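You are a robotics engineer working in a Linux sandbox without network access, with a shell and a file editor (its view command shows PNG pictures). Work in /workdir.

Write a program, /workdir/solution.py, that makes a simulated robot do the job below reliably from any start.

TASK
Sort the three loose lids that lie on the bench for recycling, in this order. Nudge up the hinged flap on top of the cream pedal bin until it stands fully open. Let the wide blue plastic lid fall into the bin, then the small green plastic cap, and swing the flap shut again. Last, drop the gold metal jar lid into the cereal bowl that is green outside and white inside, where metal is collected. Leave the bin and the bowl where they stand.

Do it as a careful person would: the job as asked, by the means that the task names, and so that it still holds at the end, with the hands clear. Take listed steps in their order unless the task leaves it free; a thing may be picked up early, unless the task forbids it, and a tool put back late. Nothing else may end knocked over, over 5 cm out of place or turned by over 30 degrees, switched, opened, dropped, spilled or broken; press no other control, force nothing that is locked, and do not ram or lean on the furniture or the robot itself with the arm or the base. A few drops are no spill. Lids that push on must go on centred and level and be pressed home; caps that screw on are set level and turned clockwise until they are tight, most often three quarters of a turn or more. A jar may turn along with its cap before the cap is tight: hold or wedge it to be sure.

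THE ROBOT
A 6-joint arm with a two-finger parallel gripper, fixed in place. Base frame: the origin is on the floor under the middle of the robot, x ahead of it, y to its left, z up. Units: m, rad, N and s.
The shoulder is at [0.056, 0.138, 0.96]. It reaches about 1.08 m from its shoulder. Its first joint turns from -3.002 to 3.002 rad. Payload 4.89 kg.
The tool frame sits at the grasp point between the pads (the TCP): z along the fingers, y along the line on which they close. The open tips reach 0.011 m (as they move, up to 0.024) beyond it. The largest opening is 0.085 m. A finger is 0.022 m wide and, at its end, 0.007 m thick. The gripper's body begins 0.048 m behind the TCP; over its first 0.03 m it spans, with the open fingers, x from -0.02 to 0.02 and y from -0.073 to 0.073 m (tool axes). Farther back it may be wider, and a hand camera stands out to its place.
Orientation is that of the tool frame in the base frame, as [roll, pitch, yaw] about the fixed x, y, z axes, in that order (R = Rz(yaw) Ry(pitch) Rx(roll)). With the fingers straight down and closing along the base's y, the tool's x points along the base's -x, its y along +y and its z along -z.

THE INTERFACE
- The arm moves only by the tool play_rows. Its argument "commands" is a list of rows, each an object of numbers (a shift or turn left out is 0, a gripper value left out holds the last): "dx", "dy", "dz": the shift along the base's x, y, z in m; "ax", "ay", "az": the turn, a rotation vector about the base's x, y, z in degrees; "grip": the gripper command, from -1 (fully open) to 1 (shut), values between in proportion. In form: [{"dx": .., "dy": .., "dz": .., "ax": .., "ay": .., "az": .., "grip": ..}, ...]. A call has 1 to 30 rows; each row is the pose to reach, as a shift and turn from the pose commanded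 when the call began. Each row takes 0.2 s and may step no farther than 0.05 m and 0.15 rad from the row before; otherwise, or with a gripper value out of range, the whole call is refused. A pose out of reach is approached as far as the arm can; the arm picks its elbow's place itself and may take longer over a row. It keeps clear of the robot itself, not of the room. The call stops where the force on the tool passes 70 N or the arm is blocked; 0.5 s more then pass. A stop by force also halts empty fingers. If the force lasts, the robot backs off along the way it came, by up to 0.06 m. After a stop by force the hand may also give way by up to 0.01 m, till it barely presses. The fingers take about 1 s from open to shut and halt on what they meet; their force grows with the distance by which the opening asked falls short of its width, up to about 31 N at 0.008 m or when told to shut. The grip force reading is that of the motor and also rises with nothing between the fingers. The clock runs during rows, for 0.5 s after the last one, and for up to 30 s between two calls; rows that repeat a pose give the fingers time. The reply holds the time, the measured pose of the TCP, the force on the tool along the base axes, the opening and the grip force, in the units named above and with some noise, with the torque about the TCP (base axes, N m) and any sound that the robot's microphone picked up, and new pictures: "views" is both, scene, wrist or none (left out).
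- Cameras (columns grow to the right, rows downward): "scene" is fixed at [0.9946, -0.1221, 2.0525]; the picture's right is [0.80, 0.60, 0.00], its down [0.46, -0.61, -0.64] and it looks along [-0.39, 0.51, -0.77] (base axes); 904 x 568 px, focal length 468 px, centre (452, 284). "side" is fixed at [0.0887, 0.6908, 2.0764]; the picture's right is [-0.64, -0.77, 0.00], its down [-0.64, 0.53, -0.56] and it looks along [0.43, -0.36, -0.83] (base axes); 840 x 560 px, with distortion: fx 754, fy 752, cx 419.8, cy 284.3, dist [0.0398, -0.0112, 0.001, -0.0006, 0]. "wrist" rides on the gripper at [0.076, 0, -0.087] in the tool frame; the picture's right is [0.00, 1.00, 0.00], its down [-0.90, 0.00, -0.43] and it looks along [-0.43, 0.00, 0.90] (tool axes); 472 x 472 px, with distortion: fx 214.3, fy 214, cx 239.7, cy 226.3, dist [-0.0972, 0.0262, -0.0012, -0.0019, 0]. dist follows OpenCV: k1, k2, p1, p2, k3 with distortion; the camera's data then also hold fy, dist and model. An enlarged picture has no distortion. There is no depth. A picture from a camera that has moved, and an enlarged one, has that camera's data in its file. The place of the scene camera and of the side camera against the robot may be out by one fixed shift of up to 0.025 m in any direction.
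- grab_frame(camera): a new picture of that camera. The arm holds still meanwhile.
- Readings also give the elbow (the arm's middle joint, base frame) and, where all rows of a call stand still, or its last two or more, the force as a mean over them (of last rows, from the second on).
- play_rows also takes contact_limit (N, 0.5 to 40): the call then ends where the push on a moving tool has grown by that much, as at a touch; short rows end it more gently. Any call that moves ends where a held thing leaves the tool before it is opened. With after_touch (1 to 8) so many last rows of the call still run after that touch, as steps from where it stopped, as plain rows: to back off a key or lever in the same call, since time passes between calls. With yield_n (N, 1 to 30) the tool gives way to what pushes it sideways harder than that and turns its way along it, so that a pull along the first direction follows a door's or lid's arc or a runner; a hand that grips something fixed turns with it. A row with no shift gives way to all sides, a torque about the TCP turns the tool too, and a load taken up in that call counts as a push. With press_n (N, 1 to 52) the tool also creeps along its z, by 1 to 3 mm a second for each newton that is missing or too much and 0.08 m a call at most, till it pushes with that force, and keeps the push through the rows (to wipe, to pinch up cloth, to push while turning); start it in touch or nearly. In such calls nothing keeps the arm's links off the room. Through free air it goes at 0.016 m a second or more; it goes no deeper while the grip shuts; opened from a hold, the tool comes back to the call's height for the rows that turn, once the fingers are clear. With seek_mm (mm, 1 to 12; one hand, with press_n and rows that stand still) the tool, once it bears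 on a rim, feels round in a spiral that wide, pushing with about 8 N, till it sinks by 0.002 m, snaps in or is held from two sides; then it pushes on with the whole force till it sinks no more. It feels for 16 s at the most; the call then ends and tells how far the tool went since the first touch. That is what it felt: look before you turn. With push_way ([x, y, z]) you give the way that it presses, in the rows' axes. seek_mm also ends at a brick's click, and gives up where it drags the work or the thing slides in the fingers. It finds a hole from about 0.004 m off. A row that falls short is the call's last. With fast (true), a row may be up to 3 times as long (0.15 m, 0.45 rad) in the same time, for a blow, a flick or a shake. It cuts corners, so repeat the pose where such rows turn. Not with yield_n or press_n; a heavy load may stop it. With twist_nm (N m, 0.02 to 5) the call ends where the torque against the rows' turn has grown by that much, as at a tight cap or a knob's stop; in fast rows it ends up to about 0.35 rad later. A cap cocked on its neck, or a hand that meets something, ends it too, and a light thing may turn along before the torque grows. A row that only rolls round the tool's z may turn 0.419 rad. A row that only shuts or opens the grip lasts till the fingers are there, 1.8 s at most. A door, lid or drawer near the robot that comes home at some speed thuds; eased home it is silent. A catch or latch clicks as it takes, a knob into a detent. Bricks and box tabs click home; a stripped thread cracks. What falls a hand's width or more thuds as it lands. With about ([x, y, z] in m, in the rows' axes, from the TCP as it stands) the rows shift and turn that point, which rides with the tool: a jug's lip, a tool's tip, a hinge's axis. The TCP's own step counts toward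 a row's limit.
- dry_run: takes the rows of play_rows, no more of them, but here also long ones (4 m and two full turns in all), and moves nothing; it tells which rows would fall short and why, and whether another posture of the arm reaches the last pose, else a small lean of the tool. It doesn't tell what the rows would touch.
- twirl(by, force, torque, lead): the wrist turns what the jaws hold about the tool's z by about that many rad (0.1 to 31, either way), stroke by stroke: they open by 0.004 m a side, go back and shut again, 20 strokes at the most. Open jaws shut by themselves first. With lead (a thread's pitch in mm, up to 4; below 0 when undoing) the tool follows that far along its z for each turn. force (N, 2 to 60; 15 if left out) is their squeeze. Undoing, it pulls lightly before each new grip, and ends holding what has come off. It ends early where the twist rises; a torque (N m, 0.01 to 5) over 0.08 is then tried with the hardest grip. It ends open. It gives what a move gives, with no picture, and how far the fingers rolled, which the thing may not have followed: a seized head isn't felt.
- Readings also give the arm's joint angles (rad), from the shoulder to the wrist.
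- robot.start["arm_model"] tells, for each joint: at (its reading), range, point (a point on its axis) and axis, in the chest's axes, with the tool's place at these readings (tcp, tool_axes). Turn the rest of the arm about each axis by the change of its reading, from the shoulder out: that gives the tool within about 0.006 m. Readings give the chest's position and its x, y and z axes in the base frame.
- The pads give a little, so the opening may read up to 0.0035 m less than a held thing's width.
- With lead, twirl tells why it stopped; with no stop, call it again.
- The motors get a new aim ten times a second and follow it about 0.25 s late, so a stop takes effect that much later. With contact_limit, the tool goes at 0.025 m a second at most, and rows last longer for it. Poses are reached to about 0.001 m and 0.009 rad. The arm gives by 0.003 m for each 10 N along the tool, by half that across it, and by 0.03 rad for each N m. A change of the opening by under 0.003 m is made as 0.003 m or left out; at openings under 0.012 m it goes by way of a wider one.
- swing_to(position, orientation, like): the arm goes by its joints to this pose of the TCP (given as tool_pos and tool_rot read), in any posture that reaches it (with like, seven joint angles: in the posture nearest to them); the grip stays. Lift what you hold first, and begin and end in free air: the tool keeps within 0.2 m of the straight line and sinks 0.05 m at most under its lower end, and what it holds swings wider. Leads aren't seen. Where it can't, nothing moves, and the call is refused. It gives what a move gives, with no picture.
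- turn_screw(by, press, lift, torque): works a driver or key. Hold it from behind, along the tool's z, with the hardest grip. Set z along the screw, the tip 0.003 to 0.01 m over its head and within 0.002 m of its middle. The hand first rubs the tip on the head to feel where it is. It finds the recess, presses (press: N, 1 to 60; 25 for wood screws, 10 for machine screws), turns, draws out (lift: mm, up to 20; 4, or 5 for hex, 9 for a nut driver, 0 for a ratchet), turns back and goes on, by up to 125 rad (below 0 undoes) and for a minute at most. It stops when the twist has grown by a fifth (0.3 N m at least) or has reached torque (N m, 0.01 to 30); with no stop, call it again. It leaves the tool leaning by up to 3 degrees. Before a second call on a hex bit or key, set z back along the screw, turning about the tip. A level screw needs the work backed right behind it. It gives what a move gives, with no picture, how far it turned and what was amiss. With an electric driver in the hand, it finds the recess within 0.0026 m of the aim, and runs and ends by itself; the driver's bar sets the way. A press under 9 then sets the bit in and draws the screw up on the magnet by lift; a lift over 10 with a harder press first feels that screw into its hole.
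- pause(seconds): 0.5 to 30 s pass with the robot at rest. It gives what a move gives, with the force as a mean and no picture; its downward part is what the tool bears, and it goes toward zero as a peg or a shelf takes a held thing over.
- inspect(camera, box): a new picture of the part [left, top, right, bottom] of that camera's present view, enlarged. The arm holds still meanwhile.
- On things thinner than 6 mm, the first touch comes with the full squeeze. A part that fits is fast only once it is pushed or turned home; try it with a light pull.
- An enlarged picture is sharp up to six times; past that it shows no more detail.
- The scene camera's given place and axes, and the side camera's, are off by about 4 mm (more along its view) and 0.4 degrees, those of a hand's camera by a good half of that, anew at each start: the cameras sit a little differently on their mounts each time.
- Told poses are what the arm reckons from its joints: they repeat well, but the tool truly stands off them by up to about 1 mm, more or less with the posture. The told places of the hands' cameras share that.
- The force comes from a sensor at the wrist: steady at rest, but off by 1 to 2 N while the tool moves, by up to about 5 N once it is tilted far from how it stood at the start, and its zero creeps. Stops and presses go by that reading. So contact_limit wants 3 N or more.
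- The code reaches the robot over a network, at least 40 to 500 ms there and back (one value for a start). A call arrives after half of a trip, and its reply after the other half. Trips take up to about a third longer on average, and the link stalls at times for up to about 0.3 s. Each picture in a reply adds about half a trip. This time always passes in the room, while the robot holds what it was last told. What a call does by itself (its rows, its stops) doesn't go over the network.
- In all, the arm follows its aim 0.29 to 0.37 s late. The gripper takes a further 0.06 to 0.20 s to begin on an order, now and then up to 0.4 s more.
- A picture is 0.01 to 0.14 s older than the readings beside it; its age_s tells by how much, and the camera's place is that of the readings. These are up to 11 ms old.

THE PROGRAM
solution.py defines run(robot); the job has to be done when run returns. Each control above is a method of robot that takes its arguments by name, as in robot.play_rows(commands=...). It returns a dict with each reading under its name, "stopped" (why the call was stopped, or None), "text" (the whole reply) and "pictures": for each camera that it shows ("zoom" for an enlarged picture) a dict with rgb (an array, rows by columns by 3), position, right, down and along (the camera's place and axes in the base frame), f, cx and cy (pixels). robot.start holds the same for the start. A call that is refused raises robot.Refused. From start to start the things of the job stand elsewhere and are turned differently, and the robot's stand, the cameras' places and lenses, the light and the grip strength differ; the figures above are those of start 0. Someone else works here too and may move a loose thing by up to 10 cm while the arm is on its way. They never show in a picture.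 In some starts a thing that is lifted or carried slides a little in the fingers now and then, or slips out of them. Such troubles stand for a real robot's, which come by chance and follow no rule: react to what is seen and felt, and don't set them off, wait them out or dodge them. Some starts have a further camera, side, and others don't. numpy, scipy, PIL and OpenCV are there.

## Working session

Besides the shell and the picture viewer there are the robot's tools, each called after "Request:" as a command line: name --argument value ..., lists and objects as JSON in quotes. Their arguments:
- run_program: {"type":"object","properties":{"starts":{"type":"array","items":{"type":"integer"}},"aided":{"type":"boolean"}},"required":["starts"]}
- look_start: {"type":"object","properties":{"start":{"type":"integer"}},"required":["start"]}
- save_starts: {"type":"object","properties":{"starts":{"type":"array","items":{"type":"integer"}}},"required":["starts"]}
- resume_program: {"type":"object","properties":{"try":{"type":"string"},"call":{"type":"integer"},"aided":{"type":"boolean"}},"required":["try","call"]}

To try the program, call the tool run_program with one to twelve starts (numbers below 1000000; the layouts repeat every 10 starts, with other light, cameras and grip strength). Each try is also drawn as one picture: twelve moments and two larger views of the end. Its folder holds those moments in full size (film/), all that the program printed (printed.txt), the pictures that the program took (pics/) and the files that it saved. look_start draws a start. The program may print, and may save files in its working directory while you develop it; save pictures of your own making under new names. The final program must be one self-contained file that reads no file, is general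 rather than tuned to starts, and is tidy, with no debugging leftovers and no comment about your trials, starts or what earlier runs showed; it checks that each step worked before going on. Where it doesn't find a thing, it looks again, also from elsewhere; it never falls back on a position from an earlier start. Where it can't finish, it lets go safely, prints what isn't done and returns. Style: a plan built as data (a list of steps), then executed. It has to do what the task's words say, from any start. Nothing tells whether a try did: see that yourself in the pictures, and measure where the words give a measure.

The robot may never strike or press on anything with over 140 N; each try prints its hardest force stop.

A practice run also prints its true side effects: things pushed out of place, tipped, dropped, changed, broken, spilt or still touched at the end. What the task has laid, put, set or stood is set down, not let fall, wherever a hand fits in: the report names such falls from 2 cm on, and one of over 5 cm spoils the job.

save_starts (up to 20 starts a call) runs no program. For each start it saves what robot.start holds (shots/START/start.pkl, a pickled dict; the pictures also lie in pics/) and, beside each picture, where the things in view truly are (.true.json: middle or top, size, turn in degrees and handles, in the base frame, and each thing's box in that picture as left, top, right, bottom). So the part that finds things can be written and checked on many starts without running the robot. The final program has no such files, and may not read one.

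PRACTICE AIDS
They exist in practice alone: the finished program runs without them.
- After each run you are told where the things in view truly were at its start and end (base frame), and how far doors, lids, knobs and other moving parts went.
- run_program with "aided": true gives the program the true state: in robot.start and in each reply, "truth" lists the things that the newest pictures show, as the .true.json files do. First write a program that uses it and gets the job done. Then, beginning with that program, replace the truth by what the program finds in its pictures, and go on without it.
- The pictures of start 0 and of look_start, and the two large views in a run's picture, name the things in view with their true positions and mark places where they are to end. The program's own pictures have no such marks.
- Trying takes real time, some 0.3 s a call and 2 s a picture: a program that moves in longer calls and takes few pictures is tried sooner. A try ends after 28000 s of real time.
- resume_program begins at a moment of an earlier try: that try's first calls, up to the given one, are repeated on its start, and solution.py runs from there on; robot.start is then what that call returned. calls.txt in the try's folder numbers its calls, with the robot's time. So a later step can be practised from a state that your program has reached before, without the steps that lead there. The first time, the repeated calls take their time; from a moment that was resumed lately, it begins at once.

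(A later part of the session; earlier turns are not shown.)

```bash
cd /workdir && wc -l src/*.py && cat src/42_bin.py
```

```text
   44 src/00_head.py
  143 src/10_geometry.py
  159 src/20_room.py
   90 src/30_hand.py
  139 src/40_view.py
   83 src/42_bin.py
   71 src/44_lids.py
   48 src/50_moves.py
   82 src/52_grasp.py
  133 src/54_scout.py
  227 src/60_job.py
 1219 total
# ---------------------------------------------------------------- seeing the bin

def bin_score(view, feet, reach, shut):
    """How well a cream drum with a dark band and foot, and a dome or a dark mouth on top, matches at each place."""
    toward, distance = facing(view, feet)
    half = np.arccos(BIN_RADIUS / np.maximum(distance, BIN_RADIUS + 0.005))
    near, far = toward + half * np.linspace(-0.85, 0.85, 15), toward + np.linspace(1.5, 2 * np.pi - 1.5, 15)
    band, = view.beside(ring(feet, BIN_RADIUS, BIN_HEIGHT - BAND_HEIGHT / 2, near), reach, [0])
    cream, = view.beside(ring(feet, BIN_RADIUS, BIN_HEIGHT - BAND_HEIGHT, near), reach, [-1])
    wall, foot = view.beside(ring(feet, BIN_RADIUS - 0.001, FOOT_HEIGHT, near), reach)
    heights = UP * np.linspace(0.04, 0.31, 6)[:, None]
    sides = sum(view.edge(ring(feet, BIN_RADIUS - 0.001, 0, toward + way * half) + heights, reach) for way in (1, -1))
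    skin = is_cream(view.at(ring(feet, BIN_RADIUS, 0.26, near[..., 1::3])))
    if shut:
        cream = np.minimum(cream, *view.beside(ring(feet, BIN_RADIUS, BIN_HEIGHT, near), reach, [1]))
        core = ring(feet, DOME_RING, HINGE_HEIGHT - 0.001, far)
        outline = core + DOME_ROUNDING * unit(np.cross(level(far + np.pi / 2), view.eye - core))
        top = is_cream(view.at(ring(feet, 0.075, BIN_HEIGHT + DOME_ROUNDING, toward + np.arange(6))))
    else:
        outline, top = ring(feet, BIN_RADIUS, BIN_HEIGHT, far), mouth_darkness(view, feet)
    lines = (0.35 * evidence((cream - band)[..., 1], 0.2) + 0.15 * evidence((wall - foot)[..., 1], 0.2)
             + 0.125 * sides + 0.25 * view.edge(outline, reach))
    return lines * (0.4 * skin + 0.6 * top)


def is_cream(colours):
    """The share of colours that are cream, in whatever light."""
    red, green, blue = np.moveaxis(np.log(colours), -1, 0)
    return np.mean((green > -0.7) & (abs(red - green - 0.15) < 0.22) & (abs(blue - green + 0.7) < 0.8), -1)


def mouth_darkness(view, feet):
    return np.mean(view.at(ring(feet, 0.07, BIN_HEIGHT, np.arange(12) * np.pi / 6))[..., 0] < 0.45, -1)


def spot_bin(view):
    """The likeliest sightings of the bin, taken as shut and as open."""
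    places = places_in_reach(0.014, BENCH_HEIGHTS)
    return [best_place(lambda feet, reach: bin_score(view, feet, reach, shut), places, [0.02] * 3)
            for shut in (True, False)]


def plate_score(view, plate, place, margin):
    """How well a dark plate that juts out of the bin stands out; place(front, side, height) gives its points."""
    rim = np.array([(plate.reach, side * plate.half_width, 1, 0) for side in np.linspace(-0.8, 0.8, 7)]
                   + [(plate.reach - back, way * plate.half_width, 0, way)
                      for back in (0.008, 0.016, 0.024) for way in (1, -1)])
    edge, outward, height = rim[:, :2], rim[:, 2:] * margin, np.full(len(rim), plate.height)
    inner = view.at(place(*(edge - outward).T, height))
    outer = [view.at(place(*(edge + outward).T, height + lift)) for lift in (-0.0045, 0, 0.0045)]
    return evidence(np.concatenate([np.log(colours / inner)[..., 0] for colours in outer], -1), 0.5)


def spot_front(view, foot, shut):
    """The bin at this place, turned so that its pedal and tab match best."""
    def score(bin_):
        tab = plate_score(view, TAB, bin_.on_flap, 0.003) if shut else 0
        return tab + plate_score(view, PEDAL, bin_.on_flap, 0.005)

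    return max((Bin(*foot, yaw) for yaw in np.radians(np.arange(360))), key=score)


def spot_shut_tab(view, bin_):
    """The shift of the bin, to its front and up, that matches its tab as seen from the side, and the score."""
    ways = np.array([bin_.front, UP, bin_.axis])
    best, score = climb(
        lambda shifts: plate_score(view, TAB, lambda *at: bin_.on_flap(*at) + (shifts @ ways)[:, None], 0.002),
        np.zeros(3), [0.005, 0.005, 0.003])
    return best[:2] @ ways[:2], score


def spot_open_tab(view, bin_):
    """The angle at which the raised flap's tab, with the cream rim that leads up to it, matches best, and its score."""
    rim = level(np.radians(np.arange(22, 60, 8)) * np.sign((view.eye - bin_.foot) @ bin_.axis)) * BIN_RADIUS

    def score(angle):
        cream = is_cream(view.at(bin_.on_flap(*(rim + UP * TAB.height).T, angle)))
        return plate_score(view, TAB, lambda *at: bin_.on_flap(*at, angle), 0.002) * (0.3 + 0.7 * cream)

    angle = max(np.arange(70, 100, 0.15), key=score)
    return angle, score(angle)
```

```bash
cd /workdir && cat src/60_job.py
```

```text
# ---------------------------------------------------------------- the job

class Job:
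    """The steps of the job. Each checks its result, raises Trouble if it is amiss, and can then be taken again."""

    def __init__(self, robot):
        self.arm, self.room = Arm(robot.start), Room()
        self.planner = Planner(self.arm, self.room)
        self.hand = Hand(robot, self.planner)
        self.scout = Scout(self.hand)
        self.grasp = None  # the latest
        self.failed_grasps = []

    def rise(self):
        """Straight up from the starting pose, and the hand camera tipped toward the bench."""
        hand = self.hand
        tops = (hand.pos + UP * height for height in np.arange(0.2, 0, -0.02))
        top = next((top for top in tops if self.arm.excess(self.arm.joints(top, hand.rot)) == 0), hand.pos)
        hand.move([(top, hand.rot)])
        hand.move([(top, leaning(self.arm.outward(top), 30))])

    def find_things(self):
        self.scout.find_bin()
        self.scout.find_bowl()

    # The flap

    def sight_tab(self):
        """Corrects the bin's place by its shut tab, or the flap's angle by its raised one."""
        room, view = self.room, self.scout.view()
        if room.flap:
            angle, score = spot_open_tab(view, room.bin)
            shift = np.zeros(3)
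        else:
            shift, score = spot_shut_tab(view, room.bin)
            angle = 0.0
        if score < 0.2 or np.linalg.norm(shift) > 0.015:
            raise Trouble("the flap's tab is not where it should be")
        room.bin, room.flap = Bin(*(room.bin.foot + 0.6 * shift), room.bin.yaw), angle

    @contextmanager
    def fork_on_tab(self):
        """Slips the fingers round the tab, and off it again afterwards."""
        hand, room = self.hand, self.room
        fork = choose_fork(self.arm, room)
        hand.set_opening(Fork.OPENING)
        hand.travel(fork.pose(room.flap, Fork.BACK))
        self.sight_tab()
        fork = fork._replace(bin=room.bin)
        hand.move([fork.pose(room.flap, Fork.BACK)], 0.01)
        with hand.venture(Fork.BACK):
            hand.move([fork.pose(room.flap)], 0.004, contact_limit=4)
            yield fork

    def open_flap(self):
        hand, room = self.hand, self.room
        self.scout.find_bin()
        with self.fork_on_tab() as fork:
            nearly = FLAP_OPEN - 1
            for start, end, step in ((0, 10, 0.008), (10, 85, 0.016), (85, nearly, 0.007)):
                if room.flap < end:
                    hand.move(fork.arc(max(start, room.flap), end), step)
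            room.flap = FLAP_OPEN
            stop = self.feel_for_stop(fork, nearly)
            hand.move([fork.pose(stop - 2)], 0.005)
        self.sight_tab()
        if room.flap < FLAP_OPEN - 3:
            raise Trouble("the flap did not stay fully open")

    def feel_for_stop(self, fork, start):
        """Nudges the flap on by half a degree at a time, and returns the fork's angle when it pushes back."""
        free = self.hand.rest()
        for angle in np.arange(start + 0.5, FLAP_OPEN + 7, 0.5):
            self.hand.move([fork.pose(angle)])
            if (free - self.hand.rest()) @ turn(fork.bin.axis, angle) @ UP > 1.7:
                return angle
        raise Trouble("the flap's stop was not felt")

    def shut_flap(self):
        room = self.room
        self.scout.find_bin()
        if room.flap:
            with self.fork_on_tab() as fork:
                for start, end, step in ((room.flap, 65, 0.008), (65, 9, 0.016), (9, 0, 0.003)):
                    self.hand.move(fork.arc(start, end), step)
                room.flap = 0.0
            self.sight_tab()

    # The lids

    def pick(self, lid, lean, sighting, view):
        """Comes down to the lid, looks again from close by, and takes it if it still lies as it did."""
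        hand = self.hand
        try:
            for _ in range(3):
                self.grasp = grasp = choose_grasp(self.planner, lid, sighting, view, lean, self.failed_grasps)
                above = grasp.pose(Grasp.BACK, Grasp.RISE)
                hand.set_opening(grasp.opening)
                hand.travel(above)
                with hand.venture(0.0 if grasp.straight_down else Grasp.BACK, above[0][2]):
                    hand.move([grasp.pose(Grasp.BACK)], 0.005, contact_limit=6)
                    closer = max(self.scout.sightings(lid, self.scout.view()), key=lambda s: s.score, default=None)
                    if closer is None or closer.score < 0.25:
                        raise Trouble("the %s is no longer in front of the hand" % lid.name)
                    if closer.agrees(sighting):
                        self.close_on(lid, grasp._replace(place=closer.place), closer.on_edge)
                        break
                    sighting = closer
            if not hand.load:
                raise Trouble("the %s did not come up with the hand" % lid.name)
        except Trouble:
            if self.grasp:
                self.failed_grasps.append(self.grasp)
            raise

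    def close_on(self, lid, grasp, on_edge):
        """Feels for the ground beside a flat lid, lifts the tips by as much as they swing forward, and grips."""
        hand = self.hand
        hand.move([grasp.pose(Grasp.BACK)], 0.01)
        if not (hand.follow([grasp.pose(0.007)], 0.004, contact_limit=5)
                and hand.follow([grasp.pose(0 if on_edge else -0.028)], 0.002, contact_limit=5)):
            swing = (tip_reach(grasp.width) - tip_reach(grasp.opening)) * grasp.rot[:, 2] @ grasp.way_in
            hand.move([(hand.pos - grasp.way_in * (swing + 0.003), hand.rot)], 0.005)
        hand.set_opening(grasp.width - 0.014)
        if abs(hand.opening - grasp.width) > 0.005:
            missed = hand.opening
            hand.set_opening(grasp.opening)
            raise Trouble("the fingers closed to %.3f m, not on the %s" % (missed, lid.name))
        hand.load = lid.diameter / 2

    def into_bin(self, lid):
        hand, room = self.hand, self.room
        if not hand.load:
            try:
                self.pick(lid, 54, *self.scout.find_lid(lid))
            except Missing:
                if hand.last_held_at is None or not room.over_bin(hand.last_held_at):
                    raise
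                print("The %s left the fingers over the bin and is not on the bench: taken to be inside." % lid.name)
                hand.last_held_at = None
                return
        mouth = room.bin.foot + room.bin.front * 0.02 + UP * BIN_HEIGHT
        view = self.scout.view_from((mouth + UP * height, rot) for rot in hand.attitudes(mouth) for height in (0.06, 0.08, 0.1))
        if view is None or mouth_darkness(view, room.bin.foot) < 0.6:
            self.scout.find_bin()
            raise Trouble("the bin's mouth is not under the hand")
        hand.set_opening(FULL_OPENING)
        landed = hand.heard("thud")
        hand.rest(1.0)
        if not (landed or hand.heard("thud")):
            raise Trouble("the %s was not heard to land" % lid.name)
        hand.last_held_at = None

    def into_bowl(self, lid):
        hand, room = self.hand, self.room
        if not hand.load:
            self.scout.find_bowl()
            sighting, view = self.scout.find_lid(lid)
            if room.in_bowl(sighting.place):
                return
            self.pick(lid, 25, sighting, view)
        opening = min(hand.opening + 0.012, FULL_OPENING)
        for rot, height in itertools.product(hand.attitudes(room.bowl), (0.04, 0.05, 0.06, 0.07, 0.085)):
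            above, inside = (room.bowl + UP * 0.2, rot), (room.bowl + UP * height, rot)
            if self.planner.usable(above, opening) and self.planner.usable(inside, opening, least=0.005, floor=0):
                break
        else:
            raise Trouble("the hand cannot reach into the bowl")
        hand.travel(above)
        bowl, = spot_bowl(self.scout.view())
        if bowl.score < 0.27 or flat_distance(bowl.place, room.bowl) > 0.015:
            self.scout.find_bowl()
            raise Trouble("the bowl was not under the hand")
        self.set_down(inside, opening)
        self.scout.last_seen[lid] = room.bowl
        self.scout.find_bowl()
        if not room.in_bowl(self.scout.find_lid(lid)[0].place):
            raise Trouble("the %s is not in the bowl" % lid.name)

    def set_down(self, pose, opening):
        """Lowers what is held to the pose, or until it touches, lets go and comes back up."""
        hand = self.hand
        with hand.venture(0.0, hand.pos[2]):
            hand.follow([pose], 0.005, contact_limit=5)
            hand.set_opening(opening)

    def let_go(self):
        """Puts a lid that is still held back where it was taken from."""
        if self.hand.load:
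            grasp = self.grasp
            self.hand.travel(grasp.pose(0, Grasp.BACK + Grasp.RISE))
            self.set_down(grasp.pose(0, -0.01), grasp.opening)


Step = namedtuple("Step", "words action things", defaults=[()])
PLAN = [
    Step("raise the hand", Job.rise),
    Step("find the bin and the bowl", Job.find_things),
    Step("open the flap fully", Job.open_flap),
    Step("let the blue lid fall into the bin", Job.into_bin, [BLUE_LID]),
    Step("let the green cap fall into the bin", Job.into_bin, [GREEN_CAP]),
    Step("shut the flap", Job.shut_flap),
    Step("drop the gold lid into the bowl", Job.into_bowl, [GOLD_LID]),
]
LET_GO = Step("let go safely", Job.let_go)
TRIES = 6


def run(robot):
    job = Job(robot)

    def succeeds(step):
        for _ in range(TRIES):
            try:
                step.action(job, *step.things)
                return True
            except (Trouble, robot.Refused) as trouble:
                print("Trying to %s: %s." % (step.words, trouble))
                job.hand.rest(2.0)
        return False

    for done, step in enumerate(PLAN):
        if not succeeds(step):
            succeeds(LET_GO)
            print("Not done: %s." % "; ".join(rest.words for rest in PLAN[done:]))
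            return
    print("All steps are done.")
```

```bash
cd /workdir && cat src/00_head.py src/50_moves.py; cat ed.py; cat te2.py
```

```text
"""Sorts three lids: two into the pedal bin, whose flap is opened and shut by its tab, and one into the bowl.

Things are found by fitting their known shapes to the pictures: roughly with the fixed cameras, then closely with
the hand camera just before each use. PLAN, at the end, lists the steps; each one checks its result.
"""

import itertools
import math
from collections import defaultdict, namedtuple
from contextlib import contextmanager
from functools import cached_property

import cv2
import numpy as np
from scipy.ndimage import median_filter
from scipy.spatial.transform import Rotation, Slerp

UP = np.array([0.0, 0.0, 1.0])
FULL_OPENING, FINGER_HALF_WIDTH = 0.085, 0.011
HAND_CAMERA = np.array([0.076, 0.0, -0.087])
BENCH_HEIGHTS = np.arange(0.72, 1.01, 0.06)

# Shapes of the things, in m and degrees; heights count from the bench top.
BIN_RADIUS, BIN_HEIGHT, FOOT_HEIGHT, BAND_HEIGHT = 0.123, 0.3465, 0.025, 0.0095
DOME_RING, DOME_ROUNDING = 0.09, 0.0325
HINGE_BACK, HINGE_HEIGHT, FLAP_OPEN = 0.126, 0.349, 94.0
Plate = namedtuple("Plate", "reach half_width height")
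TAB, PEDAL = Plate(0.144, 0.039, 0.354), Plate(0.173, 0.046, 0.03)
BOWL_RADIUS, BOWL_HEIGHT, BOWL_FLOOR = 0.074, 0.068, 0.008
BOWL_WALL = ((0.073, 0.066), (0.069, 0.052), (0.063, 0.038), (0.054, 0.025), (0.042, 0.013))  # (radius, height)
Lid = namedtuple("Lid", "name colour diameter height sure_score")
BLUE_LID = Lid("blue lid", "blue", 0.066, 0.026, 0.42)
GREEN_CAP = Lid("green cap", "green", 0.037, 0.018, 0.42)
GOLD_LID = Lid("gold lid", "gold", 0.061, 0.014, 0.33)


class Trouble(Exception):
    """A step did not go as planned; it may be tried again."""


class Missing(Trouble):
    """A thing was looked for everywhere and not seen."""


# ---------------------------------------------------------------- the fingers at the flap's tab

class Fork(namedtuple("Fork", "bin side slant_shut slant_open dip_shut dip_open roll_open")):
    """The half-open fingers lying loosely above and below the flap's tab, with the hand camera outermost.

    They come in along the hinge from one side and turn with the flap. To spare the wrist they may be slanted
    toward the hinge, dipped against the flap's plane and rolled less than the flap, by degrees that change
    evenly from shut to open. All but the bin may be arrays, which stand for several forks at once.
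    """

    OPENING = 0.038
    BACK = 0.065  # drawn back this far, the fingers are clear of the flap

    def pose(self, angle, back=0.0):
        b, share = self.bin, np.clip(angle / FLAP_OPEN, 0, 1)
        slant = self.slant_shut + share * (self.slant_open - self.slant_shut)
        dip = self.dip_shut + share * (self.dip_open - self.dip_shut)
        roll = share * self.roll_open
        square = tool_frame(np.multiply.outer(self.side, b.axis), b.front)
        rot = turn(b.axis, angle + roll) @ turn(b.front, self.side * dip) @ turn(UP, -self.side * slant) @ square
        sideways, askew = np.cos(np.radians(slant)), np.abs(np.sin(np.radians(roll)))
        off_the_wall = 0.0095 + FINGER_HALF_WIDTH * sideways - 0.0004 * np.minimum(slant, 0)
        front = BIN_RADIUS + off_the_wall - 0.003 * share - 0.02 * askew
        tips = b.on_flap(front, -0.012 * self.side * sideways, TAB.height - 0.006 * askew, angle)
        return tips - rot[..., 2] * (tip_reach(self.OPENING) + back), rot

    def arc(self, start, end):
        return [self.pose(angle) for angle in np.linspace(start, end, 2 + int(abs(end - start) / 2))]


def choose_fork(arm, room):
    """The fork that the arm can keep up most easily over the flap's whole swing."""
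    options = np.array(list(itertools.product(
        (1, -1), (-10, 0, 15, 30, 50, 70), (-10, 0, 15, 30, 45), (-15, 0, 15), (-15, 0, 15), (0, -12, -24))), float)
    forks = Fork(room.bin, *options.T)
    stages = [(0, Fork.BACK), *((angle, 0) for angle in np.linspace(-2, FLAP_OPEN + 7, 9)), (FLAP_OPEN, Fork.BACK)]
    q = np.stack([arm.joints(*forks.pose(*stage)) for stage in stages], 1)
    smooth = np.abs(np.diff(q, axis=1)).max((1, 2)) < 0.7
    reachable = smooth & (arm.excess(q, spare=0.04).max(1) == 0)
    cost = np.abs(options) @ [0, 0.02, 0.01, 0.04, 0.03, 0.015] + np.abs(q[..., 4] - np.pi / 2).max(1) + (options[:, 1] < 0)
    for i in sorted(np.flatnonzero(reachable), key=lambda i: cost[i]):
        centres, radii = arm.balls(q[i], Fork.OPENING)
        gaps = [room.gaps(c, radii, Room.CLUTTER_HEIGHT, np.clip(angle, 0, FLAP_OPEN)) for c, (angle, _) in zip(centres, stages)]
        if np.min(np.array(gaps)[:, Arm.FINGER_BALLS:]) > 0.006:
            return Fork(room.bin, *options[i])
    raise Trouble("the arm cannot follow the flap's tab")


def sub(f,a,b):
    f='/workdir/src/'+f; s=open(f).read(); assert s.count(a)==1,(f,a,s.count(a)); open(f,'w').write(s.replace(a,b))
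def between(f,a,z,b):
    f='/workdir/src/'+f; s=open(f).read(); i=s.index(a); j=s.index(z,i) if z else len(s); open(f,'w').write(s[:i]+b+s[j:])
from te import *
from snapm import mont
def tabpics(pat='01[1-8]'):
    for d,b,est,sh,L in runs(pat):
        tab=b.on_flap(.135,0,TAB.height); fs=[]
        for f in sorted(glob.glob(d+'/pics/*_wrist.png')):
            j=json.load(open(f[:-4]+'.json')); e=np.array(j['position'])
            if np.linalg.norm(e-tab)<.24 and abs(e[2]-tab[2])<.07 and (e-tab)@b.front>0 and unit(tab-e)@j["along"]>.8: fs.append(f)
        yield d,b,est,fs
if __name__=='__main__':
    ims=[]
    for d,b,est,fs in tabpics():
        if d[5:] not in('012_start28','016_start48','011_start26','016_start40','016_start42','016_start45'): continue
        p=pic(fs[0]); v=View(p,.9); sh,sc=spot_shut_tab(v,est); m=v.project(b.on_flap(.135,0,TAB.height)).astype(int); r=55; k=4
        im=cv2.resize(np.pad(p['rgb'],((r,r),(r,r),(0,0)))[m[1]:m[1]+2*r,m[0]:m[0]+2*r],None,fx=k,fy=k,interpolation=cv2.INTER_CUBIC)
        for bb,col in((b,(0,255,0)),(Bin(*(est.foot+sh),est.yaw),(255,0,255))):
            P=bb.on_flap(np.array([.117,.144,.144,.117]),np.array([1,1,-1,-1])*.039,np.full(4,TAB.height)); cv2.polylines(im,[((v.project(P)-m+r+.5)*k).astype(np.int32)],False,col)
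        cv2.putText(im,d[5:]+' %.2f'%sc,(3,14),0,.5,(255,0,255)); ims.append(im)
    mont(ims,3)
```

```bash
cd /workdir && cat te.py; cat src/20_room.py src/30_hand.py
```

```text
from data import *
from lib import *
import re
T={}
for n,p,tr,seen,st in starts(range(10)):
    t=tr['flap']; u=unit(np.cross(UP,t['axis'])); c=np.array(t['pivot'])+u*.126; T[int(n[1])]=Bin(c[0],c[1],.9,bearing(u))
def runs(pat):
    for d in sorted(glob.glob(f'runs/{pat}_start*')):
        if not glob.glob(d+'/log.txt'): continue
        L=open(d+'/log.txt').read().split('\n'); b=T[int(d[-1])]
        k=next((i for i,l in enumerate(L) if 'spot_shut_tab' in l),None)
        if k is None: continue
        sb=[np.array(eval(re.search(r'spot_bin (\[[^]]*\])',l).group(1))) for l,m in zip(L[:k],L[1:]) if 'spot_bin' in l and 'mouth' in m]
        est=(2*sb[0]+sb[1])/3; yaw=float(next(l for l in L if 'spot_front' in l).split()[1]); sh=np.array(eval(re.search(r'(\[.*\])',L[k]).group(1)))
        yield d,b,Bin(*est,np.radians(yaw)),sh,L
if __name__=='__main__':
    R=[]
    for d,b,est,sh,L in runs('01[1-8]'):
        W=np.array([b.front,UP,b.axis]); e=W@(est.foot-b.foot)*1e3; s=W@sh*1e3; R.append((*e,*(e+s)[:2],(np.degrees(est.yaw-b.yaw)+180)%360-180))
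        if np.abs(R[-1]).max()>4.5: print(d[5:],np.round(R[-1],1))
    R=np.array(R); print(len(R),'front,up,axis | tab front,up | yaw'); print(R.mean(0).round(1),R.std(0).round(1))
    for w in (0,.3,.5,.6,1): X=R[:,:2]*(1-w)+R[:,3:5]*w; print(w,X.mean(0).round(1),X.std(0).round(1),X.min(0).round(1),X.max(0).round(1))
# ---------------------------------------------------------------- the room and ways through it

class Bin(namedtuple("Bin", "x y z yaw")):
    """The pedal bin: the middle of its foot, and the bearing of its tab."""

    @property
    def foot(self):
        return np.array(self[:3])

    @property
    def front(self):
        return level(self.yaw)

    @property
    def axis(self):
        return np.cross(self.front, UP)

    def on_flap(self, front, side, height, angle=0.0):
        """Where a point of the shut flap gets to when the flap is opened by angle."""
        hinge = self.foot - self.front * HINGE_BACK + UP * HINGE_HEIGHT
        shut = np.multiply.outer(front, self.front) + np.multiply.outer(side, self.axis) + np.multiply.outer(height, UP)
        return hinge + (self.foot + shut - hinge) @ turn(self.axis, angle).T


class Room:
    """What is known about where things stand, and how far the arm is from them."""

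    CLUTTER_HEIGHT = 0.11

    def __init__(self):
        self.bench = BENCH_HEIGHTS[0]  # until the bin is found
        self.bin = None
        self.flap = 0.0
        self.bowl = None

    def in_bowl(self, point):
        return self.bowl is not None and flat_distance(point, self.bowl) < 0.045

    def over_bin(self, point):
        return flat_distance(point, self.bin) < BIN_RADIUS + 0.04

    def ground(self, point):
        return self.bench + BOWL_FLOOR * self.in_bowl(point)

    def to_bin(self, points, flap=None):
        b, angle = self.bin, self.flap if flap is None else flap
        normal = turn(b.axis, angle) @ UP
        return np.minimum.reduce([
            to_cylinder(points, b.foot + UP * BIN_HEIGHT / 2, UP, BIN_RADIUS, BIN_HEIGHT / 2),
            to_cylinder(points, b.on_flap(0, 0, 0.354, angle), normal, BIN_RADIUS, 0.009),
            to_cylinder(points, b.on_flap(0, 0, 0.370, angle), normal, 0.105, 0.012),
            to_cylinder(points, b.on_flap(0.13, 0, TAB.height, angle), b.axis, 0.014, TAB.half_width),
            to_cylinder(points, b.foot + b.front * 0.13 + UP * 0.025, UP, 0.06, 0.025)])

    def to_bowl(self, points):
        offset = points - self.bowl
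        radial = np.hypot(offset[..., 0], offset[..., 1])
        return np.minimum.reduce([np.hypot(radial - r, offset[..., 2] - h) for r, h in BOWL_WALL]) - 0.003

    def gaps(self, centres, radii, floor, flap=None):
        """Each ball's distance from the bin, the bowl and a level that lies floor above the bench."""
        distance = centres[..., 2] - self.bench - floor
        if self.bin is not None:
            distance = np.minimum(distance, self.to_bin(centres, flap))
        if self.bowl is not None:
            distance = np.minimum(distance, self.to_bowl(centres))
        return distance - radii


class Planner:
    """Finds joint paths that keep the arm clear of the room."""

    WANTED_GAP, LEAST_GAP = 0.04, 0.02
    EFFORT = np.array([1.0, 1.0, 0.7, 0.4, 0.4, 0.15])

    def __init__(self, arm, room):
        self.arm, self.room = arm, room
        self.random = np.random.default_rng(0)

    def gap(self, q, opening, floor=Room.CLUTTER_HEIGHT, load=0.0):
        """The arm's least distance from the room; load is the radius of what it holds."""
        centres, radii = self.arm.balls(q, opening)
        gap = self.room.gaps(centres, radii, floor).min(-1)
        if load:
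            held = centres[..., :2, :].mean(-2)
            gap = np.minimum(gap, self.room.gaps(held, load, floor - load))
        return gap

    def usable(self, pose, opening, least=0.025, floor=Room.CLUTTER_HEIGHT, load=0.0):
        q = self.arm.joints(*pose)
        return self.arm.excess(q) == 0 and self.gap(q, opening, floor, load) >= least

    def first_usable(self, poses, opening, load=0.0):
        return next((pose for pose in poses if self.usable(pose, opening, load=load)), None)

    @staticmethod
    def curve(points, count):
        """Samples of the Bezier curves with the given control points."""
        order = points.shape[-2] - 1
        t = np.linspace(0, 1, count)[:, None]
        weights = np.hstack([math.comb(order, i) * t ** i * (1 - t) ** (order - i) for i in range(order + 1)])
        return weights @ points

    def bend(self, ends, lift, freedom, to_joints, cost):
        """Joints along a curve between the ends, whose inner control points are lifted, then moved to cost least."""
        best = np.linspace(*ends, 5)
        best[1:4] += lift
        for spread in np.geomspace(0.5, 0.03, 16):
            tries = np.repeat(best[None], 60, 0)
            tries[1:, 1:4] += self.random.normal(0, spread, (59, 3, 6)) * freedom
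            ranked = tries[np.argsort(cost(to_joints(self.curve(tries, 32))))]
            finalists = np.array([ranked[0], ranked[:3].mean(0), ranked[:8].mean(0)])
            best = finalists[np.argmin(cost(to_joints(self.curve(finalists, 32))))]
        return to_joints(self.curve(best, 160))

    def route(self, start, goal, opening, load=0.0):
        """A smooth joint path between two poses.

        A load is lifted before it is carried across, and kept over the line between them and as level as it starts.
        """
        arm = self.arm
        ends = np.array([arm.joints(*start), arm.joints(*goal)])
        end_gap = self.gap(ends, opening, load=load).min() - 0.002
        line = (goal[0] - start[0])[:2]

        def cost(q):
            shortfall = np.maximum(self.WANTED_GAP - self.gap(q, opening, load=load), 0)
            steps = np.linalg.norm(np.diff(q, axis=-2) * self.EFFORT, axis=-1)
            total = np.sqrt(31 * (steps ** 2).sum(-1)) + (900 * shortfall ** 2 + 30 * arm.excess(q)).sum(-1)
            if load:
                pos, rot = arm.pose(q)
                over = (pos - start[0])[..., :2]
                risen = np.clip((pos[..., 2] - goal[0][2]) / 0.05 + 1, 0, 1)
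                aside = over - np.clip(over @ line / max(line @ line, 1e-6), 0, risen)[..., None] * line
                total += (100 * dot(aside, aside) + 3 * (1 - rot[..., 2, :] @ start[1][2])).sum(-1)
            return total

        def from_space(points):
            turns = Rotation.from_rotvec(points[..., 3:].reshape(-1, 3)).as_matrix()
            return arm.joints(points[..., :3], turns.reshape(points.shape[:-1] + (3, 3)) @ start[1])

        def ways():
            if load:
                shifts = np.block([[start[0], np.zeros(3)], [goal[0], Rotation.from_matrix(goal[1] @ start[1].T).as_rotvec()]])
                for lift in (0.35, 0.0):
                    yield self.bend(shifts, [0, 0, lift, 0, 0, 0], [0.2, 0.2, 0.4, 0, 0, 1], from_space, cost), self.LEAST_GAP
            else:
                yield np.linspace(*ends, 160), self.WANTED_GAP
            to_upright = (np.array([0, -0.2, 1.2, 2.6, 0, 0]) - ends.mean(0)) * [0, 1, 1, 1, 0, 0]
            for share in (0.0, 0.6, 1.0):
                yield self.bend(ends, share * to_upright, 1.0, np.asarray, cost), self.LEAST_GAP

        for q, least in ways():
            if (self.gap(q, opening, load=load).min() >= min(least, end_gap) and np.abs(np.diff(q, axis=0)).max() < 0.2
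                    and arm.excess(q).max() <= arm.excess(ends).max() + 0.01):
                return q
        raise Trouble("no clear way for the arm")


# ---------------------------------------------------------------- moving the robot

class Hand:
    """The robot's controls, in terms of poses in the base frame."""

    def __init__(self, robot, planner):
        self.robot, self.planner, self.arm = robot, planner, planner.arm
        self.load = 0.0  # the radius of what is held
        self.last_held_at = None
        self.asked_opening = FULL_OPENING
        self.note(robot.start)

    def note(self, reply):
        self.reply = reply
        self.pos = np.array(reply["tool_pos"], float)
        self.rot = Rotation.from_euler("xyz", reply["tool_rot"]).as_matrix()
        self.opening = float(np.clip(reply["width"], 0, FULL_OPENING))
        if self.load:
            self.last_held_at = self.pos
            if self.opening < self.asked_opening + 0.004 or "left the tool" in (reply["stopped"] or ""):
                self.load = 0.0

    @property
    def joints(self):
        return self.arm.joints(self.pos, self.rot)

    def row(self, pos, rot):
        values = [*(pos - self.pos), *Rotation.from_matrix(rot @ self.rot.T).as_rotvec(degrees=True)]
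        return dict(zip(("dx", "dy", "dz", "ax", "ay", "az"), map(float, values)))

    def follow(self, poses, step=0.035, **guard):
        """Goes through the poses at up to step a row. Tells whether the last one was reached without a stop."""
        places = np.array([self.pos] + [pos for pos, _ in poses])
        turns = Rotation.from_matrix([self.rot] + [rot for _, rot in poses])
        lengths = np.maximum(np.linalg.norm(np.diff(places, axis=0), axis=1) / step,
                             (turns[1:] * turns[:-1].inv()).magnitude() / min(0.13, 5 * step))
        marks = np.concatenate([[0], np.cumsum(lengths + 1e-6)])
        times = np.linspace(0, marks[-1], math.ceil(marks[-1]) + 1)[1:]
        rots = Slerp(marks, turns)(times).as_matrix()
        stops = np.column_stack([np.interp(times, marks, places[:, i]) for i in range(3)])
        for part in np.array_split(np.arange(len(times)), math.ceil(len(times) / 23)):
            self.note(self.robot.play_rows(commands=[self.row(stops[i], rots[i]) for i in part], **guard))
            if self.reply["stopped"] or np.linalg.norm(self.pos - stops[part[-1]]) > 0.012:
                return False
        return True

    def move(self, poses, step=0.035, **guard):
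        load = self.load
        arrived = self.follow(poses, step, **guard)
        if load and not self.load:
            raise Trouble("it slipped out of the fingers")
        if not arrived:
            raise Trouble("the arm stopped short: %s" % (self.reply["stopped"] or "out of reach"))

    def travel(self, pose):
        """Goes to the pose by a planned way."""
        path = self.planner.route((self.pos, self.rot), pose, self.opening, self.load)
        self.move(list(zip(*self.arm.pose(path[1:]))), 0.03 if self.load else 0.035)

    def attitudes(self, place):
        """Ways to hold the load at the place: turned along with the arm or otherwise, and at first not tipped."""
        outward = self.arm.outward(place)
        swing = math.degrees(bearing(outward) - bearing(self.arm.outward(self.pos)))
        for tip, yaw in itertools.product((0, 8, 16, 30, -15, 45, -30), (0, 20, -20, 45, -45, 90, -90, 135, -135, 180)):
            yield turn(np.cross(outward, UP), tip) @ turn(UP, swing + yaw) @ self.rot

    @contextmanager
    def venture(self, back, height=0.0):
        """Whatever happens within, the hand then draws back along its fingers and rises to at least the height."""
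        try:
            yield
        finally:
            clear, rot = self.pos - self.rot[:, 2] * back, self.rot
            above = clear + UP * max(height - clear[2], 0)
            if not self.follow([(clear, rot), (above, rot)], 0.015):
                self.follow([(above, rot)], 0.015, contact_limit=10)

    def set_opening(self, opening):
        self.load, self.asked_opening = 0.0, float(np.clip(opening, 0, FULL_OPENING))
        self.note(self.robot.play_rows(commands=[{"grip": 1 - 2 * self.asked_opening / FULL_OPENING}]))

    def rest(self, seconds=0.6):
        """Holds still, and returns the mean force on the tool meanwhile."""
        self.note(self.robot.pause(seconds=seconds))
        return np.array(self.reply.get("mean force", self.reply["force"]), float)

    def heard(self, sound):
        return any(line.startswith("heard") and sound in line for line in self.reply["text"].splitlines())
```

```bash
cd /workdir && cat src/40_view.py src/44_lids.py src/52_grasp.py
```

```text
# ---------------------------------------------------------------- pictures

class View:
    """A picture and its camera. Colours are scaled so that pale things read about 1 in any light."""

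    def __init__(self, picture, bench):
        self.bench = bench
        self.eye = np.array(picture["position"], float)
        self.axes = np.array([picture["right"], picture["down"], picture["along"]], float)
        self.focal = np.array([picture["f"], picture.get("fy", picture["f"])], float)
        self.middle = np.array([picture["cx"], picture["cy"]], float) - 0.5
        self.dist = np.array(picture.get("dist", np.zeros(5)), float)
        rgb = np.asarray(picture["rgb"], np.float32) + 8
        self.colours = rgb / float(np.percentile(rgb[..., 1], 75))
        self.size = np.array(rgb.shape[1::-1])
        self.blurred = {}

    def project(self, points):
        local = (points - self.eye) @ self.axes.T
        depth = np.maximum(local[..., 2], 1e-4)
        x, y = local[..., 0] / depth, local[..., 1] / depth
        k1, k2, p1, p2, k3 = self.dist
        r2 = np.minimum(x * x + y * y, 3.0)
        scale = 1 + r2 * (k1 + r2 * (k2 + r2 * k3)) + 2 * (p1 * y + p2 * x)
        return np.stack([x * scale + p2 * r2, y * scale + p1 * r2], -1) * self.focal + self.middle

    def on_level(self, pixel, z):
        """Where the pixel's line of sight meets the level z; far off if it doesn't point down."""
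        plane = np.reshape((pixel - self.middle) / self.focal, (1, 1, 2))
        ray = np.append(cv2.undistortPoints(plane, np.eye(3), self.dist), 1) @ self.axes
        return self.eye + ray * (z - self.eye[2]) / min(ray[2], -0.01)

    def shows(self, pixels):
        return np.all((pixels >= 0) & (pixels <= self.size - 1), -1)

    def smooth(self, blur):
        if blur not in self.blurred:
            self.blurred[blur] = cv2.GaussianBlur(self.colours, (0, 0), blur)
        return self.blurred[blur]

    def sample(self, image, pixels):
        """The image's values at an array of pixels."""
        flat = np.clip(pixels, -1, self.size).reshape(-1, 2).astype(np.float32)
        rows = np.pad(flat, ((0, -len(flat) % 256), (0, 0))).reshape(-1, 256, 2)
        values = cv2.remap(image, rows, None, cv2.INTER_LINEAR, borderMode=cv2.BORDER_REPLICATE)
        return values.reshape(rows.size // 2, -1)[:len(flat)].reshape(pixels.shape[:-1] + image.shape[2:])

    def at(self, points, image=None):
        return self.sample(self.smooth(0.7) if image is None else image, self.project(points))

    def beside(self, curve, reach, sides=(1, -1), image=None):
        """The values reach pixels to the left (1) and right (-1) of a curve; the same on all sides out of view."""
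        pixels = self.project(curve)
        left = unit(np.gradient(pixels, axis=-2) + 1e-9)[..., ::-1] * [reach, -reach]
        image, seen = self.smooth(0.7 * reach) if image is None else image, self.shows(pixels)[..., None]
        return [self.sample(image, (pixels + side * left) * seen) for side in sides]

    def edge(self, curve, reach):
        """How clearly the colour changes across a curve, from 0 to 1."""
        left, right = self.beside(curve, reach)
        return evidence(np.linalg.norm(left - right, axis=-1), 0.25)

    @cached_property
    def tints(self):
        """Maps of what is blue, green, gold or bare, each pixel held against the pale ground around it."""
        cell = 0.025 * self.focal[0] / max(self.eye[2] - self.bench, 0.2)
        coarse = cv2.resize(np.log(self.colours), None, fx=1 / cell, fy=1 / cell, interpolation=cv2.INTER_AREA)
        dark = coarse[..., 1] < -0.6
        coarse[dark] = np.median(coarse[~dark], axis=0)
        ground = cv2.resize(median_filter(coarse, size=(9, 9, 1), mode="mirror"), tuple(self.size))
        red, green, blue = np.moveaxis(np.log(self.smooth(0.7)) - ground, -1, 0)
        yellowish = green - blue
        greenish = green - red + 0.25 * yellowish
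        maps = {"blue": (blue - red > 0.4) & (yellowish < -0.15) & (blue - red + 2 * greenish > 0.6),
                "green": (greenish > 0.22) & (green - red > 0.12) & (yellowish > -0.05),
                "gold": (yellowish > 0.38) & (abs(greenish) < 0.2) & (green > -1.2),
                "bare": (abs(yellowish) < 0.38) & (abs(greenish) < 0.12) & (green > -0.6),
                "greenness": np.maximum(np.minimum.reduce([greenish, yellowish + 0.3, green - red + 0.1]), 0)}
        pale = ground[..., 1] - ground[..., 2] < 0.9
        return {name: (values * pale).astype(np.float32) for name, values in maps.items()}


class Sighting(namedtuple("Sighting", "place score axis", defaults=[UP])):
    """A round thing as seen: the foot of the bin or the bowl, or the middle of a lid."""

    @property
    def on_edge(self):
        return self.axis[2] == 0

    def agrees(self, other):
        return flat_distance(self.place, other.place) < 0.015 and abs(self.axis @ other.axis) > 0.93


def evidence(contrast, half):
    """The mean of contrasts along the last axis, each counted from 0 to 1, so that no strong one rules."""
    contrast = np.maximum(contrast, 0)
    return np.mean(contrast / (contrast + half), -1)


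def climb(score, guess, spread):
    """The best try near the guess and its score, from batches of random tries that close in on it."""
    random, best = np.random.default_rng(0), np.array(guess, float)
    middle, scatter = best, np.diag(np.square(spread))
    for _ in range(9):
        tries = np.vstack([best, random.multivariate_normal(middle, scatter, 120)])
        scores = score(tries)
        leaders = tries[np.argsort(-scores)[:14]]
        best, middle = leaders[0], leaders.mean(0)
        scatter = 0.25 * scatter + 0.9 * np.cov(leaders.T)
    return best, float(scores.max())


def places_in_reach(step, levels):
    x, y, z = np.meshgrid(np.arange(-0.2, 1.2, step), np.arange(-1.1, 1.2, step), levels)
    return np.stack([x, y, z], -1)[abs(np.hypot(x, y) - 0.78) < 0.42]


def best_place(score, places, spread):
    """Scores all places roughly, closes in on the best few that lie apart and returns the winner."""
    scores = np.concatenate([score(part, 3.0) for part in np.array_split(places, 1 + len(places) // 4000)])
    fits = []
    while len(fits) < 5 and scores.max() >= 0:
        place = places[np.argmax(scores)]
        scores[np.linalg.norm(places - place, axis=-1) < 0.06] = -1
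        rough, _ = climb(lambda tries: score(tries, 3.0), place, spread)
        fits.append(climb(lambda tries: score(tries, 1.2), rough, np.divide(spread, 4)))
    return Sighting(*max(fits, key=lambda fit: fit[1]))


def ring(centres, radius, height, bearings):
    return centres[..., None, :] + level(bearings) * radius + UP * height


def facing(view, centres):
    """The camera's bearing and level distance from each centre."""
    offset = view.eye - centres
    return np.arctan2(offset[..., 1:2], offset[..., :1]), np.hypot(offset[..., :1], offset[..., 1:2])


# ---------------------------------------------------------------- seeing the bowl and the lids

def bowl_score(view, feet, reach):
    """How well a round rim, green on its outside and pale within, matches at each place."""
    toward, _ = facing(view, feet)
    near, greenness = toward + np.linspace(-1.3, 1.3, 13), view.tints["greenness"]
    inner, outer = view.beside(ring(feet, BOWL_RADIUS - 0.001, BOWL_HEIGHT, near), reach, image=greenness)
    wall = view.at(ring(feet, BOWL_RADIUS - 0.001, BOWL_HEIGHT - 0.012, near[..., 2:-2]), greenness)
    rim = view.edge(ring(feet, BOWL_RADIUS, BOWL_HEIGHT, toward + np.linspace(0, 2 * np.pi, 25)), reach)
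    hollow = ring(feet, 0.05, BOWL_HEIGHT, toward + np.arange(6))
    pale = np.mean((view.at(hollow)[..., 0] > 0.4) & (view.at(hollow, greenness) < 0.12), -1)
    return (0.35 * evidence(outer - inner, 0.1) + 0.25 * evidence(wall, 0.1) + 0.4 * rim) * pale


def spot_bowl(view):
    places = places_in_reach(0.008, view.bench)
    return [best_place(lambda feet, reach: bowl_score(view, feet, reach), places, [0.01, 0.01, 0])]


def lid_outline(view, lid, centres, axes):
    """The lid's silhouette: half of each rim, and the two sides between them."""
    sight = view.eye - centres
    axes = axes * np.where(dot(axes, sight) < 0, -1, 1)[..., None]
    across = unit(np.cross(axes, sight) + 1e-9)
    angles = np.radians([0, 0, *range(15, 180, 15), 180, 180, *range(195, 360, 15)])[:, None]
    ends = np.array([-0.5, 0.5] + [1] * 11 + [0.5, -0.5] + [-1] * 11)[:, None] * lid.height / 2
    rim = np.cos(angles) * across[..., None, :] + np.sin(angles) * np.cross(axes, across)[..., None, :]
    return centres[..., None, :] + rim * lid.diameter / 2 + ends * axes[..., None, :]


def lid_score(view, lid, centres, axes, reach):
    """How well a clear outline, with the lid's colour within and bare ground around, matches each pose."""
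    outline = lid_outline(view, lid, centres, axes)
    middle, pixels = view.project(centres[..., None, :]), view.project(outline)

    def share(tint, *scales):
        return np.mean([view.sample(view.tints[tint], middle + (pixels - middle) * s).mean(-1) for s in scales], 0)

    filled = np.sqrt(share(lid.colour, 0.5, 0.85)) * (1 - share(lid.colour, 1.3))
    return view.edge(outline, reach) * filled * (0.5 + 0.5 * share("bare", 1.3, 1.5))


def fit_lid(view, lid, pixel, ground, on_edge):
    z = ground + (lid.diameter if on_edge else lid.height) / 2

    def pose(tries):
        return tries * [1, 1, 0] + UP * z, level(tries[..., 2]) if on_edge else UP

    guess = view.on_level(pixel, z)
    reach = max(1.2, 0.002 * view.focal[0] / np.linalg.norm(guess - view.eye))
    best, score = climb(lambda tries: lid_score(view, lid, *pose(tries), reach),
                        guess * [1, 1, 0], [0.1 * lid.diameter, 0.1 * lid.diameter, 1.0])
    centre, axis = pose(best)
    return Sighting(centre, score - 0.04 * on_edge, axis)


def spot_lid(view, lid, room):
    """A sighting for each patch of the lid's colour and about its size."""
    mask = cv2.morphologyEx(view.tints[lid.colour].astype(np.uint8), cv2.MORPH_CLOSE, np.ones((3, 3), np.uint8))
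    sightings = []
    for patch in cv2.findContours(mask, cv2.RETR_EXTERNAL, cv2.CHAIN_APPROX_SIMPLE)[0]:
        pixel = (patch.min((0, 1)) + patch.max((0, 1))) / 2
        place = view.on_level(pixel, room.bench + lid.height / 2)
        expected = cv2.contourArea(view.project(lid_outline(view, lid, place, UP)).astype(np.float32))
        fits_in_size = 0.15 * expected < cv2.contourArea(cv2.convexHull(patch)) < 1.5 * expected
        if fits_in_size and 0.35 < math.hypot(*place[:2]) < 1.25:
            fits = [fit_lid(view, lid, pixel, room.ground(place), on_edge) for on_edge in (False, True)]
            sightings.append(max(fits, key=lambda fit: fit.score))
    return sightings


# ---------------------------------------------------------------- the fingers at a lid

class Grasp(namedtuple("Grasp", "place width closing tilt play straight_down")):
    """Fingers that close on a lid's middle along a level line, about which they may be tilted.

    They open by play more than the lid's width, and come in straight down or along their own length.
    """

    BACK = 0.06  # the length of that last stretch
    RISE = 0.16  # and of the descent before it

    @property
    def opening(self):
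        return min(self.width + self.play, FULL_OPENING)

    @property
    def rot(self):
        line = level(self.closing)
        return turn(line, self.tilt) @ tool_frame(-UP, np.cross(UP, line))

    @property
    def way_in(self):
        return -UP if self.straight_down else self.rot[:, 2]

    def pose(self, back=0.0, rise=0.0):
        rot = self.rot
        pads = self.place + UP * (FINGER_HALF_WIDTH * abs(rot[2, 0]) + rise) - self.way_in * back
        return pads - rot[:, 2] * (tip_reach(self.width) - 0.008), rot


def choose_grasp(planner, lid, sighting, view, lean, failed):
    """A grasp that keeps off the bin, the bowl and whatever else the view shows round the lid.

    It should lean outward by about lean, give the hand camera a steep view and be unlike those that failed.
    """
    arm, room = planner.arm, planner.room
    clutter = 1 - view.tints["bare"]
    outline = sighting.place + 1.15 * (lid_outline(view, lid, sighting.place, sighting.axis) - sighting.place)
    cv2.fillConvexPoly(clutter, cv2.convexHull(view.project(outline).round().astype(np.int32)), 0)
    around = level(np.arange(8) * np.pi / 4)
    wanted = leaning(arm.outward(sighting.place), lean)[:, 2]
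    failed = [old.rot for old in failed if flat_distance(old.place, sighting.place) < 0.02]
    stages = [(0, 0), (Grasp.BACK / 2, 0), (Grasp.BACK, 0), (Grasp.BACK, Grasp.RISE / 2), (Grasp.BACK, Grasp.RISE)]

    def dislike(grasp):
        rot = grasp.rot
        flatness = 1 + unit(rot @ (UP * 0.04 - HAND_CAMERA))[2]
        likeness = sum(np.exp(-np.linalg.norm(rot - old) / 0.8) for old in failed)
        return (1.5 * (np.linalg.norm(rot[:, 2] - wanted) + max(flatness - 0.35, 0) + likeness)
                + 30 * (0.02 - grasp.play) + 0.1 * (not grasp.straight_down))

    def risk(grasp):
        q = arm.joints(*map(np.array, zip(*(grasp.pose(*stage) for stage in stages))))
        if arm.excess(q, spare=0.03).max() > 0 or np.abs(np.diff(q, axis=0)).max() > 0.7:
            return np.inf
        centres, radii = arm.balls(q, grasp.opening)
        body, gap = slice(Arm.FINGER_BALLS, None), room.gaps(centres, radii, -1.0).min()
        if (room.gaps(centres[:, body], radii[body], 0.0).min() < 0.003 or gap < -0.012
                or planner.gap(q[-1], grasp.opening) < Planner.LEAST_GAP):
            return np.inf
        centres, radii = centres[0, :Arm.HAND_BALLS], radii[:Arm.HAND_BALLS]
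        lowness = np.exp(-np.maximum(centres[:, 2] - radii - room.bench, 0) / 0.04)
        girths = centres[:, None] + radii[:, None, None] * around
        beneath = girths * [1, 1, 0] + UP * room.bench
        in_the_way = np.minimum(view.at(girths, clutter), view.at(beneath, clutter)).mean(-1)
        return in_the_way @ lowness + 100 * max(0.012 - gap, 0) + abs(q[0, 5]) / 40

    if sighting.on_edge:
        lines = [((lid.height, lid.diameter)[i % 2], bearing(sighting.axis) + i * np.pi / 2) for i in range(4)]
    else:
        lines = [(lid.diameter, closing) for closing in np.radians(np.arange(0, 360, 12))]
    options = itertools.product(lines, range(-54, 55, 18), (0.02, 0.011), (True, False))
    grasps = [Grasp(sighting.place, *line, *rest) for line, *rest in options]
    best, least = None, np.inf
    for cost, grasp in sorted(zip(map(dislike, grasps), grasps), key=lambda pair: pair[0]):
        if cost < least and (cost := cost + risk(grasp)) < least:
            best, least = grasp, cost
    if best is None:
        raise Trouble("the %s lies where the hand cannot take it" % lid.name)
    return best
```

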